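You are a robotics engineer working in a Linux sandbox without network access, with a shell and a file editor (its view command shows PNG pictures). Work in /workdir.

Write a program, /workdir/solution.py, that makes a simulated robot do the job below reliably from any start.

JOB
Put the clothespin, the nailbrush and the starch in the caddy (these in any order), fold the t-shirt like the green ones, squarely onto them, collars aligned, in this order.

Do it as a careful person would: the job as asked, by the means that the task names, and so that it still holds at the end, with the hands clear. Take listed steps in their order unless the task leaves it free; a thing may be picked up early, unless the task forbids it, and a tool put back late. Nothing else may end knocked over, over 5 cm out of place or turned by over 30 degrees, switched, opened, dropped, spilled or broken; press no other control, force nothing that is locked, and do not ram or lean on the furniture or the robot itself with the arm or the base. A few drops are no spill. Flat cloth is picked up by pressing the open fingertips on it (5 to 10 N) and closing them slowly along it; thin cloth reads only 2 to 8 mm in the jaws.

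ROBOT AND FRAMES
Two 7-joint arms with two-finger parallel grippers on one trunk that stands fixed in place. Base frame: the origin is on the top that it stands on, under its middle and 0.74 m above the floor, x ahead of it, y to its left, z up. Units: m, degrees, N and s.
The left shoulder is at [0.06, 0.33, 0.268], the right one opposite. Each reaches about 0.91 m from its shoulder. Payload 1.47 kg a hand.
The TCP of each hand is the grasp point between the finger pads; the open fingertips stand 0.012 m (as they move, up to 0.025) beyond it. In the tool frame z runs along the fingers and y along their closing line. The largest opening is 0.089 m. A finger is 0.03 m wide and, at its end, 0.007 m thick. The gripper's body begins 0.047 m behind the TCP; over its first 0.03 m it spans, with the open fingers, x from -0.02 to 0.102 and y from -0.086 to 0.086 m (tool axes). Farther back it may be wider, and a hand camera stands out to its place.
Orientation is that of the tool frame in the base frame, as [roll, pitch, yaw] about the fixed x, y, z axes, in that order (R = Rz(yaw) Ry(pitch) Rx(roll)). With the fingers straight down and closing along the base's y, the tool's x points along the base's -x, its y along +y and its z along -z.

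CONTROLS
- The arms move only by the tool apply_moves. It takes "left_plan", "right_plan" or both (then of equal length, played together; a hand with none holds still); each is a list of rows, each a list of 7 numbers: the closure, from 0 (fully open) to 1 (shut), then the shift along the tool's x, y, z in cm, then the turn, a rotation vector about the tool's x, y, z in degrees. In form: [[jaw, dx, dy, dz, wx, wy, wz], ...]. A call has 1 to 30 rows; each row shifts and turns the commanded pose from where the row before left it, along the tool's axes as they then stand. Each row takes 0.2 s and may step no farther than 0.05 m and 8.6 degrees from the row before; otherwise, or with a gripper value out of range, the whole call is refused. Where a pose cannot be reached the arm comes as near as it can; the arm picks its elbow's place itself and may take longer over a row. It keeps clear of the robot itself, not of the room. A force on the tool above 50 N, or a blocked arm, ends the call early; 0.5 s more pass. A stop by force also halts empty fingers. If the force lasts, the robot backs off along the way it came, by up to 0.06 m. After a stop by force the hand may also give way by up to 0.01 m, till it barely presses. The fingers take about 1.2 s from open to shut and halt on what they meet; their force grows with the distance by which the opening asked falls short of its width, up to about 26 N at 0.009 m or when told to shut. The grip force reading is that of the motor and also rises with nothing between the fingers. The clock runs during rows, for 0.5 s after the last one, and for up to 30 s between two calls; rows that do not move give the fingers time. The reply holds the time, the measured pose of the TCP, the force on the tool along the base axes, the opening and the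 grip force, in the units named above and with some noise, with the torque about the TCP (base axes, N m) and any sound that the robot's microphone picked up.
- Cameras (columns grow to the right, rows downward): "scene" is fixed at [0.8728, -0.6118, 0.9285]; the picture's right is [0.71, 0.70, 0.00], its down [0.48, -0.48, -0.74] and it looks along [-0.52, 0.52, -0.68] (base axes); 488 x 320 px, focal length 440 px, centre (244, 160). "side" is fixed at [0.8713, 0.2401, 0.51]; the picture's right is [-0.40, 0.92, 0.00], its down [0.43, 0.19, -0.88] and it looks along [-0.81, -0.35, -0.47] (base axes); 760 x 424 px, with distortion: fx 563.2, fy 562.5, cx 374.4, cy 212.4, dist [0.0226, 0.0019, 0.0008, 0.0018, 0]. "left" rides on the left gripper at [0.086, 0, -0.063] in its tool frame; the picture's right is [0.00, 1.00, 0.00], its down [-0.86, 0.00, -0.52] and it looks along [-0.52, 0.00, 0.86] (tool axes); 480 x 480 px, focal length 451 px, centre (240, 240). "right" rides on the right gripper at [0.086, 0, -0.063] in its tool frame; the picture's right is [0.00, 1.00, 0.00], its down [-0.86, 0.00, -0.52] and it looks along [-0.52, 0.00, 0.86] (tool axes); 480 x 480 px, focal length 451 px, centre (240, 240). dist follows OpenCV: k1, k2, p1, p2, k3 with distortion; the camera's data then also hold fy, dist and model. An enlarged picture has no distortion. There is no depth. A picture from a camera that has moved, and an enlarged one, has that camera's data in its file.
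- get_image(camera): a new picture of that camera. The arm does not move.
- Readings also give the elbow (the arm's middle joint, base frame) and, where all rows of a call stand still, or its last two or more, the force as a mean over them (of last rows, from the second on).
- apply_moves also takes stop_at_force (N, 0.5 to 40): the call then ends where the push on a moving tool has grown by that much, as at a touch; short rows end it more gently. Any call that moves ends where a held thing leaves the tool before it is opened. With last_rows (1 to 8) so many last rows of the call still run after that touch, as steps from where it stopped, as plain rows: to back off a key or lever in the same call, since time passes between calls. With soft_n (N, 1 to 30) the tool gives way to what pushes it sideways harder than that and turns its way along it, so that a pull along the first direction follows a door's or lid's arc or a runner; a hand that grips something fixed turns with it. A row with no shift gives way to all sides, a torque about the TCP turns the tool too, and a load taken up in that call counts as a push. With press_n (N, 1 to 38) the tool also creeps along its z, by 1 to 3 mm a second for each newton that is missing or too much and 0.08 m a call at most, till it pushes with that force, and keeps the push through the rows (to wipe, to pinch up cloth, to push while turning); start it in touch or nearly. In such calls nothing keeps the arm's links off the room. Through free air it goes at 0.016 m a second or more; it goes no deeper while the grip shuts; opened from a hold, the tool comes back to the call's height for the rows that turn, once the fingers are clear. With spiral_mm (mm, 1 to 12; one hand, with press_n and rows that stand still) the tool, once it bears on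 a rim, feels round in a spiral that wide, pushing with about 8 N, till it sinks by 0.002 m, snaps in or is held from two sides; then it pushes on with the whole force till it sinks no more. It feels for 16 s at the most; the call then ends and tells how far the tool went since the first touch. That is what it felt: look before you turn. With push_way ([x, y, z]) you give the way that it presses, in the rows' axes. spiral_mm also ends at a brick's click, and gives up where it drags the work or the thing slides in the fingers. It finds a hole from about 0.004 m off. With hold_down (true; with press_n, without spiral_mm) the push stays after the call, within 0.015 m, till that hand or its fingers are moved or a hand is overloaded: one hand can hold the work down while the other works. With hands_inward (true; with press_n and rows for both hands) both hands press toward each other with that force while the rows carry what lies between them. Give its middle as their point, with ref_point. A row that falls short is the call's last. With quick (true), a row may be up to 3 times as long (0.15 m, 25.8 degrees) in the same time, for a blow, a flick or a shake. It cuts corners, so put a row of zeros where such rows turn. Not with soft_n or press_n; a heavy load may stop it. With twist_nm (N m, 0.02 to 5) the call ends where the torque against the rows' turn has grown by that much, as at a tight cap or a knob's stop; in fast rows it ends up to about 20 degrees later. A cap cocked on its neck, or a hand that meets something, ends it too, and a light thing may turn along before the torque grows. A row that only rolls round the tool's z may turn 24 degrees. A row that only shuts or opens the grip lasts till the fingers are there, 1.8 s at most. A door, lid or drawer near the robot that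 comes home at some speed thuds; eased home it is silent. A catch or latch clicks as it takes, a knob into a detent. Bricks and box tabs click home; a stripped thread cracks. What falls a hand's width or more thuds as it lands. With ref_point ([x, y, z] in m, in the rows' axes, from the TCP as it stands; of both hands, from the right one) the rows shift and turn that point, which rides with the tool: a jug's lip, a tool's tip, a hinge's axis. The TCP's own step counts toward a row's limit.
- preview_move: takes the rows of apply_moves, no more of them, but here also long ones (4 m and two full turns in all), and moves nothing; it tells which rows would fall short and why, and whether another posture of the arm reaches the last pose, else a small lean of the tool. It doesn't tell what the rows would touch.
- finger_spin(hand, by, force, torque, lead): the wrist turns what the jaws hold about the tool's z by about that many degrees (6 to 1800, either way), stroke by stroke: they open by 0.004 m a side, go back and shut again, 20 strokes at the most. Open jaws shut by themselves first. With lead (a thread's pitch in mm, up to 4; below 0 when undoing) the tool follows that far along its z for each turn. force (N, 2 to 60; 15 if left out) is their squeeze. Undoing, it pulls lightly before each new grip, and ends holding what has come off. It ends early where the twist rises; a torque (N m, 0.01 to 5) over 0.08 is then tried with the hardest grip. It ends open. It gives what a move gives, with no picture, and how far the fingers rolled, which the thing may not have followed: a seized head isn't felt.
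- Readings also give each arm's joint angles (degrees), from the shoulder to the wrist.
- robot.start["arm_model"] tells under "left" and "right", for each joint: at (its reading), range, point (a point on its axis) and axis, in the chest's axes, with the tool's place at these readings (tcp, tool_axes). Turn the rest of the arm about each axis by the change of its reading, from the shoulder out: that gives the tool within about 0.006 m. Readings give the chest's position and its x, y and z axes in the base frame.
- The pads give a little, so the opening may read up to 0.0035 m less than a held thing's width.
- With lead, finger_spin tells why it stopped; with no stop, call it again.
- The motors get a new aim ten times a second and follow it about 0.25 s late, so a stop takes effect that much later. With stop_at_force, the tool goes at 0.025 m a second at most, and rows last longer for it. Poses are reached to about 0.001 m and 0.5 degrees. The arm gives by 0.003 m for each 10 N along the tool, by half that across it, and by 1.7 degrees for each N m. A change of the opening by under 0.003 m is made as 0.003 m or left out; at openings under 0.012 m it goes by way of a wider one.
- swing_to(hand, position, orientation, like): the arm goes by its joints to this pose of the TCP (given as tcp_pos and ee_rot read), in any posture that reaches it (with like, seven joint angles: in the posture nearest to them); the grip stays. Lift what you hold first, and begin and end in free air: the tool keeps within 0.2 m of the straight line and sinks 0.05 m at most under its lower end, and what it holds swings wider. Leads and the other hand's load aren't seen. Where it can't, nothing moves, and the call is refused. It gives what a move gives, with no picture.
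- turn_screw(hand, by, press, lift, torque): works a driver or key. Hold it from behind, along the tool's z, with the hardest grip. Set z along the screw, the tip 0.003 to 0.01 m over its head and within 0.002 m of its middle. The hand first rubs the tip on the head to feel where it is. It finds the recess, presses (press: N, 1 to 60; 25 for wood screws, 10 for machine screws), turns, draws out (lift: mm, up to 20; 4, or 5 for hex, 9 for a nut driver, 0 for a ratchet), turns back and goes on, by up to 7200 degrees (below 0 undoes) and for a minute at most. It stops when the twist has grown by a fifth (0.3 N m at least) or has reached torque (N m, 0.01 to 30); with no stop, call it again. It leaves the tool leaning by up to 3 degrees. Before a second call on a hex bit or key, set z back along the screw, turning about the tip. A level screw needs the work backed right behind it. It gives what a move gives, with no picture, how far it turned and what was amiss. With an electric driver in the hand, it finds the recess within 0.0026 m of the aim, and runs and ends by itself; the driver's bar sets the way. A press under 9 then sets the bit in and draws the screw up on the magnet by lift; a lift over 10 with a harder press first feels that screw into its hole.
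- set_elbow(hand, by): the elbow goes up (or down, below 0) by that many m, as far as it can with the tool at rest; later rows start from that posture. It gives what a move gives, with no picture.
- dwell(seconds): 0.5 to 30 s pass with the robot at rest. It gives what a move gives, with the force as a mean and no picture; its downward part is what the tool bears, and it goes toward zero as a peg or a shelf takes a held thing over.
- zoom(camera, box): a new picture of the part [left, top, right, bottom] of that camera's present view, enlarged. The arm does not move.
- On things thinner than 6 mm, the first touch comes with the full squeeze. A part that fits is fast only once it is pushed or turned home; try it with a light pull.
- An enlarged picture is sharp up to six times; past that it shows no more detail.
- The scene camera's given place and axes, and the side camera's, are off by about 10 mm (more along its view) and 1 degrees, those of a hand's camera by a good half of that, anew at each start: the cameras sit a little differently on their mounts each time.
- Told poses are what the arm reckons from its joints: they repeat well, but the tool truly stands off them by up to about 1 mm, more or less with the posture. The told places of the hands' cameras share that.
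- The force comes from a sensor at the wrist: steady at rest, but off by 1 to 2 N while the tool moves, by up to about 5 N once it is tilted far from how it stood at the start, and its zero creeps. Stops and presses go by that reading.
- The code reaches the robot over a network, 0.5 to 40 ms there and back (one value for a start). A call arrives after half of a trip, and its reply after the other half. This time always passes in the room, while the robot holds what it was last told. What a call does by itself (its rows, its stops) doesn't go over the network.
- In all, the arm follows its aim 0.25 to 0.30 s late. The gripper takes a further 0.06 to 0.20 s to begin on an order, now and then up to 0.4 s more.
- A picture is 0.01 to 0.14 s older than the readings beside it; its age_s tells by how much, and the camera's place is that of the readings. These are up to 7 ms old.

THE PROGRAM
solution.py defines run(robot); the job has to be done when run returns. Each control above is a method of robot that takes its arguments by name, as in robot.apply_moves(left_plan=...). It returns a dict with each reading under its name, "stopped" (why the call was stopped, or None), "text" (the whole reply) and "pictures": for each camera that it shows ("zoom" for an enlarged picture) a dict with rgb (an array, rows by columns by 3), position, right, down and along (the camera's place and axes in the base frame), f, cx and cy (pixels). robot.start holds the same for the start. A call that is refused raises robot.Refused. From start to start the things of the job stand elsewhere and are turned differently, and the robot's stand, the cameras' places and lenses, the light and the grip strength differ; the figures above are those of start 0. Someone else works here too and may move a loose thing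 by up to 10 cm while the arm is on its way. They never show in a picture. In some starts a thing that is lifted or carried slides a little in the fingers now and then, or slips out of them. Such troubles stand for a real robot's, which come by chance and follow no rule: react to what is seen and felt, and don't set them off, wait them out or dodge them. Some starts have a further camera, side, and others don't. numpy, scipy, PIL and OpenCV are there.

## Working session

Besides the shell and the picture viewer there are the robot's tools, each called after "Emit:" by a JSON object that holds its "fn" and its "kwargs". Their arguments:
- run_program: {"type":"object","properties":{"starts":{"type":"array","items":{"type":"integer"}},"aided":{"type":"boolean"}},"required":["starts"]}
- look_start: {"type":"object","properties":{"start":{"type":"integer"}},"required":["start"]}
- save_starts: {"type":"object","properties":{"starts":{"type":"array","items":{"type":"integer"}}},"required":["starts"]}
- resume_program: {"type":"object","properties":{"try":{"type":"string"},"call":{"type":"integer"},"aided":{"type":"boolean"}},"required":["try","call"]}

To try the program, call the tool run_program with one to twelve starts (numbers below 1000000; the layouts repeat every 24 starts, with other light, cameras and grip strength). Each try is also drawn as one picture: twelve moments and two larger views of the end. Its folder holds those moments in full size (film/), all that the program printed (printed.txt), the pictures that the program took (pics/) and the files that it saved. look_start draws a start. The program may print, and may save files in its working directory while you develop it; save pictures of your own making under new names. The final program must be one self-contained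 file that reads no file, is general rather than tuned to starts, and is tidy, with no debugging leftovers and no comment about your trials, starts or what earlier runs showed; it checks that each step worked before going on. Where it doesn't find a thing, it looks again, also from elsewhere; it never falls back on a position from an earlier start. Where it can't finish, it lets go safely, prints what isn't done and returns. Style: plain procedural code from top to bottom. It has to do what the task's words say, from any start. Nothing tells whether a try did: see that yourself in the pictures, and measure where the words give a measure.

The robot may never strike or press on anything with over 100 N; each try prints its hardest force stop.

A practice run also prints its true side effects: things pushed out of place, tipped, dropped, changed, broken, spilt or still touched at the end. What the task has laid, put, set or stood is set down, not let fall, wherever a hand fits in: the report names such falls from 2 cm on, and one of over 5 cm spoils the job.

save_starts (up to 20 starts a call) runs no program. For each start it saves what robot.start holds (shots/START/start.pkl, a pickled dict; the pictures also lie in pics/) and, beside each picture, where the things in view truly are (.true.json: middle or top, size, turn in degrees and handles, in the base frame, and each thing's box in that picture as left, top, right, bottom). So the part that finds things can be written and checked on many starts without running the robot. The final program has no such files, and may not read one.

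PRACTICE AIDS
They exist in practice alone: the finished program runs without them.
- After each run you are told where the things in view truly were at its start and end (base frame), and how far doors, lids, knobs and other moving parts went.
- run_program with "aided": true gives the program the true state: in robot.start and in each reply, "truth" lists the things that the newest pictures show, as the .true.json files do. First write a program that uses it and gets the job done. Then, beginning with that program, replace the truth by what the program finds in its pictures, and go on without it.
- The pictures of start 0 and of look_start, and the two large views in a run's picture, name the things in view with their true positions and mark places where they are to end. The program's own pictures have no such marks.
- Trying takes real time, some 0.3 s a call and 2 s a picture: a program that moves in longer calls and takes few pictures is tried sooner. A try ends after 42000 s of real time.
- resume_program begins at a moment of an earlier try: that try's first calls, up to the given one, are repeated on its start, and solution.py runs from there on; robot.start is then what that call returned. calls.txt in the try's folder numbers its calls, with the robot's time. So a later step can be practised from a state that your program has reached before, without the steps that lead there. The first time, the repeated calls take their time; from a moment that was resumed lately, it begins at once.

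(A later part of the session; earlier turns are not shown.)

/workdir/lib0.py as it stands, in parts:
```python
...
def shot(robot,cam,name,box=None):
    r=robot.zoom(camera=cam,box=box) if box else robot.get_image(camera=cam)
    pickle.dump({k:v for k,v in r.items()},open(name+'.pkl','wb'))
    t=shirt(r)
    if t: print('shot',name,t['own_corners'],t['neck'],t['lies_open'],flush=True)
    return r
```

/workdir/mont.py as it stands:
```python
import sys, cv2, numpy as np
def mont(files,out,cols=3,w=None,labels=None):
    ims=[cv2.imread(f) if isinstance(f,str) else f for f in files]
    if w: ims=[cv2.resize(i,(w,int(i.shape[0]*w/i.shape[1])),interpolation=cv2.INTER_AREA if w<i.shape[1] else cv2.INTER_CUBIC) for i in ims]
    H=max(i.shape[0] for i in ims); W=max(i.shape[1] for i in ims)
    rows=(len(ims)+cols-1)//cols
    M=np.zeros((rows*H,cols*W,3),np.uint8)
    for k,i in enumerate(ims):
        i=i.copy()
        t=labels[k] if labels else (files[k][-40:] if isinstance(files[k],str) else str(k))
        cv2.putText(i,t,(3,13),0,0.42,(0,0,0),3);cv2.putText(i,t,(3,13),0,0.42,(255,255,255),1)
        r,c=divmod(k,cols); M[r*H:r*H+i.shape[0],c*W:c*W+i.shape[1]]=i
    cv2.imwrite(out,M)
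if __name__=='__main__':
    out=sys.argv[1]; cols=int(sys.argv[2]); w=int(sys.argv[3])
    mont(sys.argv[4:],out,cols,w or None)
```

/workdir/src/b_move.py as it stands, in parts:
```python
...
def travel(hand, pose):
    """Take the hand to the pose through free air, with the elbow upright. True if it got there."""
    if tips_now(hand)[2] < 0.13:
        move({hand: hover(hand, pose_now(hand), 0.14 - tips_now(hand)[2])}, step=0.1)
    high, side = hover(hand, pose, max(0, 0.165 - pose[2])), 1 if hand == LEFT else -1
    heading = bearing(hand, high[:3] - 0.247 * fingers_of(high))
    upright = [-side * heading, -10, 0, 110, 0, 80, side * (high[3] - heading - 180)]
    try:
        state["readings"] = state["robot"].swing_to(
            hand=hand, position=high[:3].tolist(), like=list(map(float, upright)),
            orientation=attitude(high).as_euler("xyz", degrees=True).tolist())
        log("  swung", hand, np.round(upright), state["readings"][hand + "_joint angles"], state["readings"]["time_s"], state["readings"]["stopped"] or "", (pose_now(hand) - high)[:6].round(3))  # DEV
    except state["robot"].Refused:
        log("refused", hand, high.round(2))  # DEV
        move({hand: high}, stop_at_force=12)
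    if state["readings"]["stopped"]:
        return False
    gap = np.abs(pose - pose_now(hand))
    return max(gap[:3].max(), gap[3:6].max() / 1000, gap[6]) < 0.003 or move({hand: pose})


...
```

Emit:
{"fn": "run_program", "kwargs": {"starts": [840,841,842,843,844,845,846,847,848,849,850,851]}}

```text
start 840: the program ran to its end; ended at 455 s after 265 calls; force stops 0; side effects: none; picture: runs/022_start840/film.png
truly, at the start (base frame, m): clothespin middle [0.404, 0.022, 0.008], turned 105.0 degrees; line caddy top [0.185, -0.185, 0.004], turned 90.0 degrees; nailbrush middle [0.392, -0.254, 0.012], turned -92.0 degrees; starch middle [0.319, -0.129, 0.013], turned -165.0 degrees; yellow t-shirt middle [0.254, 0.124, 0.024], its own corners (two of the hem, then the upper outer ends) [[0.257, 0.093, 0.001], [0.272, 0.113, 0.001], [0.239, 0.176, 0.001], [0.332, 0.096, 0.007]], the middle of its top edge [0.194, 0.133, 0.01], 23% lying open; caddy middle [0.185, -0.185, 0.021], turned 90.0 degrees
truly, at the end (base frame, m): clothespin middle [0.17, -0.143, 0.012], turned -22.0 degrees; nailbrush middle [0.155, -0.191, 0.016], turned 140.0 degrees; starch middle [0.234, -0.194, 0.017], turned 93.0 degrees; yellow t-shirt middle [0.182, 0.51, 0.056], its own corners (two of the hem, then the upper outer ends) [[0.116, 0.482, 0.048], [0.112, 0.524, 0.046], [0.139, 0.475, 0.059], [0.123, 0.548, 0.054]], the middle of its top edge [0.056, 0.515, 0.042], 28% lying open; folded green t-shirt middle [0.172, 0.51, 0.031], turned 94.0 degrees; folded green t-shirt middle [0.163, 0.512, 0.01], turned 92.0 degrees; caddy middle [0.187, -0.186, 0.021], turned 90.0 degrees

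start 841: the program ran to its end; ended at 426 s after 247 calls; force stops 0; side effects: none; picture: runs/022_start841/film.png
truly, at the start (base frame, m): clothespin middle [0.399, -0.199, 0.008], turned -176.0 degrees; line caddy top [0.185, -0.185, 0.004], turned 90.0 degrees; nailbrush middle [0.442, -0.08, 0.012], turned 102.0 degrees; starch middle [0.312, -0.312, 0.013], turned -137.0 degrees; yellow t-shirt middle [0.202, 0.162, 0.024], its own corners (two of the hem, then the upper outer ends) [[0.219, 0.136, 0.001], [0.223, 0.161, 0.001], [0.164, 0.201, 0.001], [0.283, 0.174, 0.007]], the middle of its top edge [0.145, 0.142, 0.01], 23% lying open; caddy middle [0.185, -0.185, 0.021], turned 90.0 degrees
truly, at the end (base frame, m): clothespin middle [0.175, -0.159, 0.012], turned -170.0 degrees; line caddy top [0.186, -0.186, 0.004], turned 90.0 degrees; nailbrush middle [0.161, -0.214, 0.016], turned 4.0 degrees; starch middle [0.222, -0.197, 0.017], turned -69.0 degrees; yellow t-shirt middle [0.337, 0.448, 0.056], its own corners (two of the hem, then the upper outer ends) [[0.259, 0.43, 0.049], [0.271, 0.483, 0.052], [0.265, 0.429, 0.061], [0.295, 0.489, 0.052]], the middle of its top edge [0.225, 0.469, 0.043], 28% lying open; folded green t-shirt middle [0.329, 0.454, 0.031], turned 81.0 degrees; folded green t-shirt middle [0.327, 0.463, 0.01], turned 77.0 degrees; caddy middle [0.186, -0.186, 0.021], turned 90.0 degrees

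start 842: the program ran to its end; ended at 415 s after 249 calls; force stops 0; side effects: none; picture: runs/022_start842/film.png
truly, at the start (base frame, m): clothespin middle [0.465, -0.269, 0.008], turned 5.0 degrees; line caddy top [0.235, -0.135, 0.004], turned 90.0 degrees; nailbrush middle [0.478, -0.022, 0.012], turned 92.0 degrees; starch middle [0.392, -0.141, 0.013], turned 116.0 degrees; yellow t-shirt middle [0.313, 0.217, 0.024], its own corners (two of the hem, then the upper outer ends) [[0.332, 0.193, 0.001], [0.334, 0.218, 0.001], [0.273, 0.254, 0.001], [0.394, 0.235, 0.007]], the middle of its top edge [0.258, 0.194, 0.01], 24% lying open; caddy middle [0.235, -0.135, 0.021], turned 90.0 degrees
truly, at the end (base frame, m): clothespin middle [0.21, -0.105, 0.012], turned -1.0 degrees; line caddy top [0.234, -0.133, 0.004], turned 90.0 degrees; nailbrush middle [0.205, -0.159, 0.016], turned 0.0 degrees; starch middle [0.281, -0.133, 0.017], turned 90.0 degrees; yellow t-shirt middle [0.219, 0.604, 0.059], its own corners (two of the hem, then the upper outer ends) [[0.143, 0.594, 0.059], [0.187, 0.663, 0.05], [0.173, 0.61, 0.071], [0.182, 0.63, 0.057]], the middle of its top edge [0.103, 0.648, 0.043], 28% lying open; folded green t-shirt middle [0.211, 0.604, 0.031], turned 72.0 degrees; folded green t-shirt middle [0.207, 0.612, 0.01], turned 72.0 degrees; caddy middle [0.234, -0.133, 0.021], turned 90.0 degrees

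start 843: the program ran to its end; ended at 421 s after 243 calls; force stops 0; side effects: none; picture: runs/022_start843/film.png
truly, at the start (base frame, m): clothespin middle [0.44, -0.429, 0.008], turned 93.0 degrees; line caddy top [0.185, -0.485, 0.004], turned 90.0 degrees; nailbrush middle [0.33, -0.431, 0.012], turned -137.0 degrees; starch middle [0.333, -0.558, 0.013], turned -63.0 degrees; yellow t-shirt middle [0.23, -0.16, 0.024], its own corners (two of the hem, then the upper outer ends) [[0.245, -0.187, 0.001], [0.251, -0.163, 0.001], [0.195, -0.119, 0.001], [0.313, -0.155, 0.007]], the middle of its top edge [0.172, -0.176, 0.01], 23% lying open; caddy middle [0.185, -0.485, 0.021], turned 90.0 degrees; folded green t-shirt middle [0.297, 0.272, 0.031], turned 113.0 degrees; folded green t-shirt middle [0.295, 0.28, 0.01], turned 110.0 degrees
truly, at the end (base frame, m): clothespin middle [0.166, -0.456, 0.012], turned 179.0 degrees; line caddy top [0.185, -0.485, 0.004], turned 90.0 degrees; nailbrush middle [0.161, -0.509, 0.016], turned -180.0 degrees; starch middle [0.235, -0.485, 0.017], turned -90.0 degrees; yellow t-shirt middle [0.313, 0.27, 0.056], its own corners (two of the hem, then the upper outer ends) [[0.276, 0.167, 0.047], [0.237, 0.27, 0.048], [0.26, 0.233, 0.071], [0.247, 0.286, 0.059]], the middle of its top edge [0.195, 0.227, 0.043], 30% lying open; folded green t-shirt middle [0.302, 0.269, 0.031], turned 109.0 degrees; folded green t-shirt middle [0.293, 0.269, 0.01], turned 108.0 degrees; caddy middle [0.185, -0.485, 0.021], turned 90.0 degrees

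start 844: the program ran to its end; ended at 425 s after 250 calls; force stops 0; side effects: none; picture: runs/022_start844/film.png
truly, at the start (base frame, m): clothespin middle [0.4, -0.13, 0.008], turned -121.0 degrees; line caddy top [0.235, -0.135, 0.004], turned 90.0 degrees; nailbrush middle [0.441, -0.25, 0.012], turned -106.0 degrees; starch middle [0.39, -0.031, 0.013], turned -115.0 degrees; yellow t-shirt middle [0.259, 0.208, 0.024], its own corners (two of the hem, then the upper outer ends) [[0.276, 0.183, 0.001], [0.279, 0.208, 0.001], [0.22, 0.246, 0.001], [0.34, 0.221, 0.007]], the middle of its top edge [0.202, 0.186, 0.01], 24% lying open; caddy middle [0.235, -0.135, 0.021], turned 90.0 degrees
truly, at the end (base frame, m): clothespin middle [0.214, -0.102, 0.012], turned 179.0 degrees; line caddy top [0.235, -0.132, 0.004], turned 90.0 degrees; nailbrush middle [0.208, -0.156, 0.016], turned 179.0 degrees; starch middle [0.284, -0.133, 0.017], turned -90.0 degrees; yellow t-shirt middle [0.212, 0.52, 0.056], its own corners (two of the hem, then the upper outer ends) [[0.119, 0.466, 0.051], [0.185, 0.562, 0.053], [0.15, 0.501, 0.058], [0.181, 0.569, 0.051]], the middle of its top edge [0.089, 0.55, 0.033], 29% lying open; folded green t-shirt middle [0.205, 0.52, 0.031], turned 80.0 degrees; folded green t-shirt middle [0.2, 0.533, 0.01], turned 80.0 degrees; caddy middle [0.235, -0.132, 0.021], turned 90.0 degrees

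start 845: the program ran to its end; ended at 1500 s after 815 calls; force stops 0; side effects: none; picture: runs/022_start845/film.png
truly, at the start (base frame, m): clothespin middle [0.44, -0.058, 0.008], turned -59.0 degrees; line caddy top [0.235, -0.135, 0.004], turned 90.0 degrees; nailbrush middle [0.336, -0.015, 0.012], turned -26.0 degrees; starch middle [0.377, -0.245, 0.013], turned -27.0 degrees; yellow t-shirt middle [0.275, 0.15, 0.024], its own corners (two of the hem, then the upper outer ends) [[0.285, 0.121, 0.001], [0.295, 0.144, 0.001], [0.248, 0.197, 0.001], [0.357, 0.14, 0.007]], the middle of its top edge [0.214, 0.145, 0.01], 24% lying open; caddy middle [0.235, -0.135, 0.021], turned 90.0 degrees
truly, at the end (base frame, m): clothespin middle [0.209, -0.104, 0.012], turned 178.0 degrees; line caddy top [0.235, -0.133, 0.004], turned 90.0 degrees; nailbrush middle [0.207, -0.157, 0.016], turned -1.0 degrees; starch middle [0.283, -0.135, 0.017], turned -90.0 degrees; yellow t-shirt middle [0.233, 0.555, 0.056], its own corners (two of the hem, then the upper outer ends) [[0.176, 0.487, 0.057], [0.146, 0.574, 0.057], [0.211, 0.494, 0.062], [0.194, 0.5, 0.059]], the middle of its top edge [0.121, 0.528, 0.045], 27% lying open; folded green t-shirt middle [0.22, 0.556, 0.031], turned 106.0 degrees; folded green t-shirt middle [0.214, 0.555, 0.01], turned 106.0 degrees; caddy middle [0.235, -0.133, 0.021], turned 90.0 degrees

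start 846: the program ran to its end; ended at 426 s after 252 calls; force stops 0; side effects: none; picture: runs/022_start846/film.png
truly, at the start (base frame, m): clothespin middle [0.387, -0.182, 0.008], turned 94.0 degrees; line caddy top [0.235, -0.135, 0.004], turned 90.0 degrees; nailbrush middle [0.391, -0.005, 0.012], turned -176.0 degrees; starch middle [0.449, -0.141, 0.013], turned 99.0 degrees; yellow t-shirt middle [0.341, 0.253, 0.024], its own corners (two of the hem, then the upper outer ends) [[0.353, 0.224, 0.001], [0.361, 0.248, 0.001], [0.31, 0.298, 0.001], [0.424, 0.25, 0.007]], the middle of its top edge [0.281, 0.243, 0.01], 23% lying open; caddy middle [0.235, -0.135, 0.021], turned 90.0 degrees
truly, at the end (base frame, m): clothespin middle [0.213, -0.106, 0.012], turned 1.0 degrees; line caddy top [0.236, -0.133, 0.004], turned 90.0 degrees; nailbrush middle [0.207, -0.161, 0.016], turned -179.0 degrees; starch middle [0.284, -0.133, 0.017], turned 90.0 degrees; yellow t-shirt middle [0.247, 0.634, 0.058], its own corners (two of the hem, then the upper outer ends) [[0.179, 0.571, 0.045], [0.203, 0.692, 0.063], [0.176, 0.605, 0.051], [0.208, 0.669, 0.049]], the middle of its top edge [0.133, 0.633, 0.043], 27% lying open; folded green t-shirt middle [0.235, 0.634, 0.031], turned 90.0 degrees; folded green t-shirt middle [0.228, 0.639, 0.01], turned 89.0 degrees; caddy middle [0.236, -0.133, 0.021], turned 90.0 degrees

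start 847: the program ran to its end; ended at 1019 s after 586 calls; force stops 0; side effects: none; picture: runs/022_start847/film.png
truly, at the start (base frame, m): clothespin middle [0.487, -0.154, 0.008], turned 93.0 degrees; line caddy top [0.235, -0.135, 0.004], turned 90.0 degrees; nailbrush middle [0.415, -0.208, 0.012], turned -69.0 degrees; starch middle [0.428, -0.038, 0.013], turned -42.0 degrees; yellow t-shirt middle [0.306, 0.255, 0.024], its own corners (two of the hem, then the upper outer ends) [[0.311, 0.225, 0.001], [0.325, 0.246, 0.001], [0.287, 0.306, 0.001], [0.386, 0.233, 0.007]], the middle of its top edge [0.246, 0.26, 0.01], 23% lying open; caddy middle [0.235, -0.135, 0.021], turned 90.0 degrees
truly, at the end (base frame, m): clothespin middle [0.205, -0.11, 0.012], turned 1.0 degrees; line caddy top [0.235, -0.135, 0.004], turned 90.0 degrees; nailbrush middle [0.203, -0.162, 0.016], turned 1.0 degrees; starch middle [0.282, -0.135, 0.017], turned -90.0 degrees; yellow t-shirt middle [0.387, 0.491, 0.058], its own corners (two of the hem, then the upper outer ends) [[0.314, 0.456, 0.061], [0.323, 0.511, 0.05], [0.319, 0.467, 0.067], [0.35, 0.51, 0.07]], the middle of its top edge [0.269, 0.521, 0.043], 27% lying open; folded green t-shirt middle [0.377, 0.494, 0.031], turned 80.0 degrees; folded green t-shirt middle [0.379, 0.503, 0.01], turned 80.0 degrees; caddy middle [0.235, -0.135, 0.021], turned 90.0 degrees

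start 848: the program ran to its end; ended at 367 s after 226 calls; force stops 0; side effects: none; picture: runs/022_start848/film.png
truly, at the start (base frame, m): clothespin middle [0.405, 0.009, 0.008], turned -89.0 degrees; line caddy top [0.235, -0.135, 0.004], turned 90.0 degrees; nailbrush middle [0.285, 0.038, 0.012], turned 10.0 degrees; starch middle [0.365, -0.175, 0.013], turned -92.0 degrees; yellow t-shirt middle [0.264, 0.195, 0.024], its own corners (two of the hem, then the upper outer ends) [[0.277, 0.168, 0.001], [0.284, 0.192, 0.001], [0.231, 0.238, 0.001], [0.346, 0.196, 0.007]], the middle of its top edge [0.205, 0.182, 0.01], 23% lying open; caddy middle [0.235, -0.135, 0.021], turned 90.0 degrees
truly, at the end (base frame, m): clothespin middle [0.219, -0.108, 0.012], turned -180.0 degrees; line caddy top [0.236, -0.136, 0.004], turned 89.0 degrees; nailbrush middle [0.213, -0.162, 0.016], turned -1.0 degrees; starch middle [0.289, -0.138, 0.017], turned -91.0 degrees; yellow t-shirt middle [0.293, 0.614, 0.056], its own corners (two of the hem, then the upper outer ends) [[0.245, 0.527, 0.047], [0.211, 0.626, 0.052], [0.236, 0.574, 0.067], [0.254, 0.637, 0.058]], the middle of its top edge [0.179, 0.583, 0.043], 28% lying open; folded green t-shirt middle [0.282, 0.61, 0.031], turned 107.0 degrees; folded green t-shirt middle [0.281, 0.61, 0.01], turned 105.0 degrees; caddy middle [0.236, -0.136, 0.021], turned 89.0 degrees

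start 849: the program ran to its end; ended at 713 s after 385 calls; force stops 0; side effects: none; picture: runs/022_start849/film.png
truly, at the start (base frame, m): clothespin middle [0.41, -0.327, 0.008], turned -116.0 degrees; line caddy top [0.235, -0.335, 0.004], turned 90.0 degrees; nailbrush middle [0.375, -0.222, 0.012], turned -82.0 degrees; starch middle [0.324, -0.458, 0.013], turned 91.0 degrees; yellow t-shirt middle [0.299, -0.031, 0.024], its own corners (two of the hem, then the upper outer ends) [[0.294, -0.061, 0.001], [0.314, -0.045, 0.001], [0.297, 0.024, 0.001], [0.367, -0.077, 0.007]], the middle of its top edge [0.243, -0.007, 0.01], 23% lying open; caddy middle [0.235, -0.335, 0.021], turned 90.0 degrees
truly, at the end (base frame, m): clothespin middle [0.212, -0.306, 0.012], turned -179.0 degrees; line caddy top [0.234, -0.335, 0.004], turned 90.0 degrees; nailbrush middle [0.206, -0.36, 0.016], turned -180.0 degrees; starch middle [0.282, -0.333, 0.017], turned 90.0 degrees; yellow t-shirt middle [0.314, 0.331, 0.059], its own corners (two of the hem, then the upper outer ends) [[0.244, 0.298, 0.055], [0.274, 0.407, 0.051], [0.251, 0.325, 0.076], [0.26, 0.329, 0.051]], the middle of its top edge [0.212, 0.4, 0.043], 27% lying open; folded green t-shirt middle [0.302, 0.336, 0.031], turned 61.0 degrees; folded green t-shirt middle [0.304, 0.331, 0.01], turned 60.0 degrees; caddy middle [0.234, -0.335, 0.021], turned 90.0 degrees

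start 850: the program ran to its end; ended at 892 s after 502 calls; force stops 0; side effects: none; picture: runs/022_start850/film.png
truly, at the start (base frame, m): clothespin middle [0.463, -0.081, 0.008], turned -114.0 degrees; line caddy top [0.235, -0.135, 0.004], turned 90.0 degrees; nailbrush middle [0.389, 0.045, 0.012], turned 85.0 degrees; starch middle [0.383, -0.246, 0.013], turned -49.0 degrees; yellow t-shirt middle [0.303, 0.274, 0.024], its own corners (two of the hem, then the upper outer ends) [[0.318, 0.247, 0.001], [0.324, 0.271, 0.001], [0.268, 0.315, 0.001], [0.386, 0.279, 0.007]], the middle of its top edge [0.245, 0.258, 0.01], 23% lying open; caddy middle [0.235, -0.135, 0.021], turned 90.0 degrees
truly, at the end (base frame, m): clothespin middle [0.206, -0.11, 0.012], turned 179.0 degrees; line caddy top [0.236, -0.137, 0.004], turned 89.0 degrees; nailbrush middle [0.206, -0.165, 0.016], turned 1.0 degrees; starch middle [0.284, -0.137, 0.017], turned -91.0 degrees; yellow t-shirt middle [0.339, 0.546, 0.058], its own corners (two of the hem, then the upper outer ends) [[0.275, 0.508, 0.045], [0.277, 0.595, 0.063], [0.264, 0.539, 0.056], [0.275, 0.548, 0.057]], the middle of its top edge [0.224, 0.529, 0.039], 27% lying open; folded green t-shirt middle [0.338, 0.544, 0.031], turned 101.0 degrees; folded green t-shirt middle [0.336, 0.541, 0.01], turned 100.0 degrees; caddy middle [0.236, -0.137, 0.021], turned 89.0 degrees

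start 851: the program ran to its end; ended at 423 s after 248 calls; force stops 0; side effects: none; picture: runs/022_start851/film.png
truly, at the start (base frame, m): clothespin middle [0.498, -0.208, 0.008], turned 140.0 degrees; line caddy top [0.337, -0.231, 0.004], turned 13.0 degrees; nailbrush middle [0.335, -0.007, 0.012], turned -102.0 degrees; starch middle [0.472, -0.049, 0.013], turned -101.0 degrees; yellow t-shirt middle [0.292, 0.266, 0.024], its own corners (two of the hem, then the upper outer ends) [[0.298, 0.236, 0.001], [0.311, 0.258, 0.001], [0.271, 0.316, 0.001], [0.372, 0.246, 0.007]], the middle of its top edge [0.232, 0.269, 0.01], 24% lying open; caddy middle [0.337, -0.231, 0.021], turned 13.0 degrees
truly, at the end (base frame, m): clothespin middle [0.308, -0.26, 0.012], turned -78.0 degrees; line caddy top [0.335, -0.231, 0.004], turned 12.0 degrees; nailbrush middle [0.363, -0.248, 0.016], turned -78.0 degrees; starch middle [0.323, -0.184, 0.017], turned 12.0 degrees; yellow t-shirt middle [0.342, 0.627, 0.06], its own corners (two of the hem, then the upper outer ends) [[0.271, 0.647, 0.05], [0.3, 0.687, 0.053], [0.297, 0.634, 0.068], [0.347, 0.662, 0.073]], the middle of its top edge [0.247, 0.691, 0.043], 26% lying open; folded green t-shirt middle [0.331, 0.635, 0.031], turned 62.0 degrees; caddy middle [0.335, -0.231, 0.021], turned 12.0 degrees
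```

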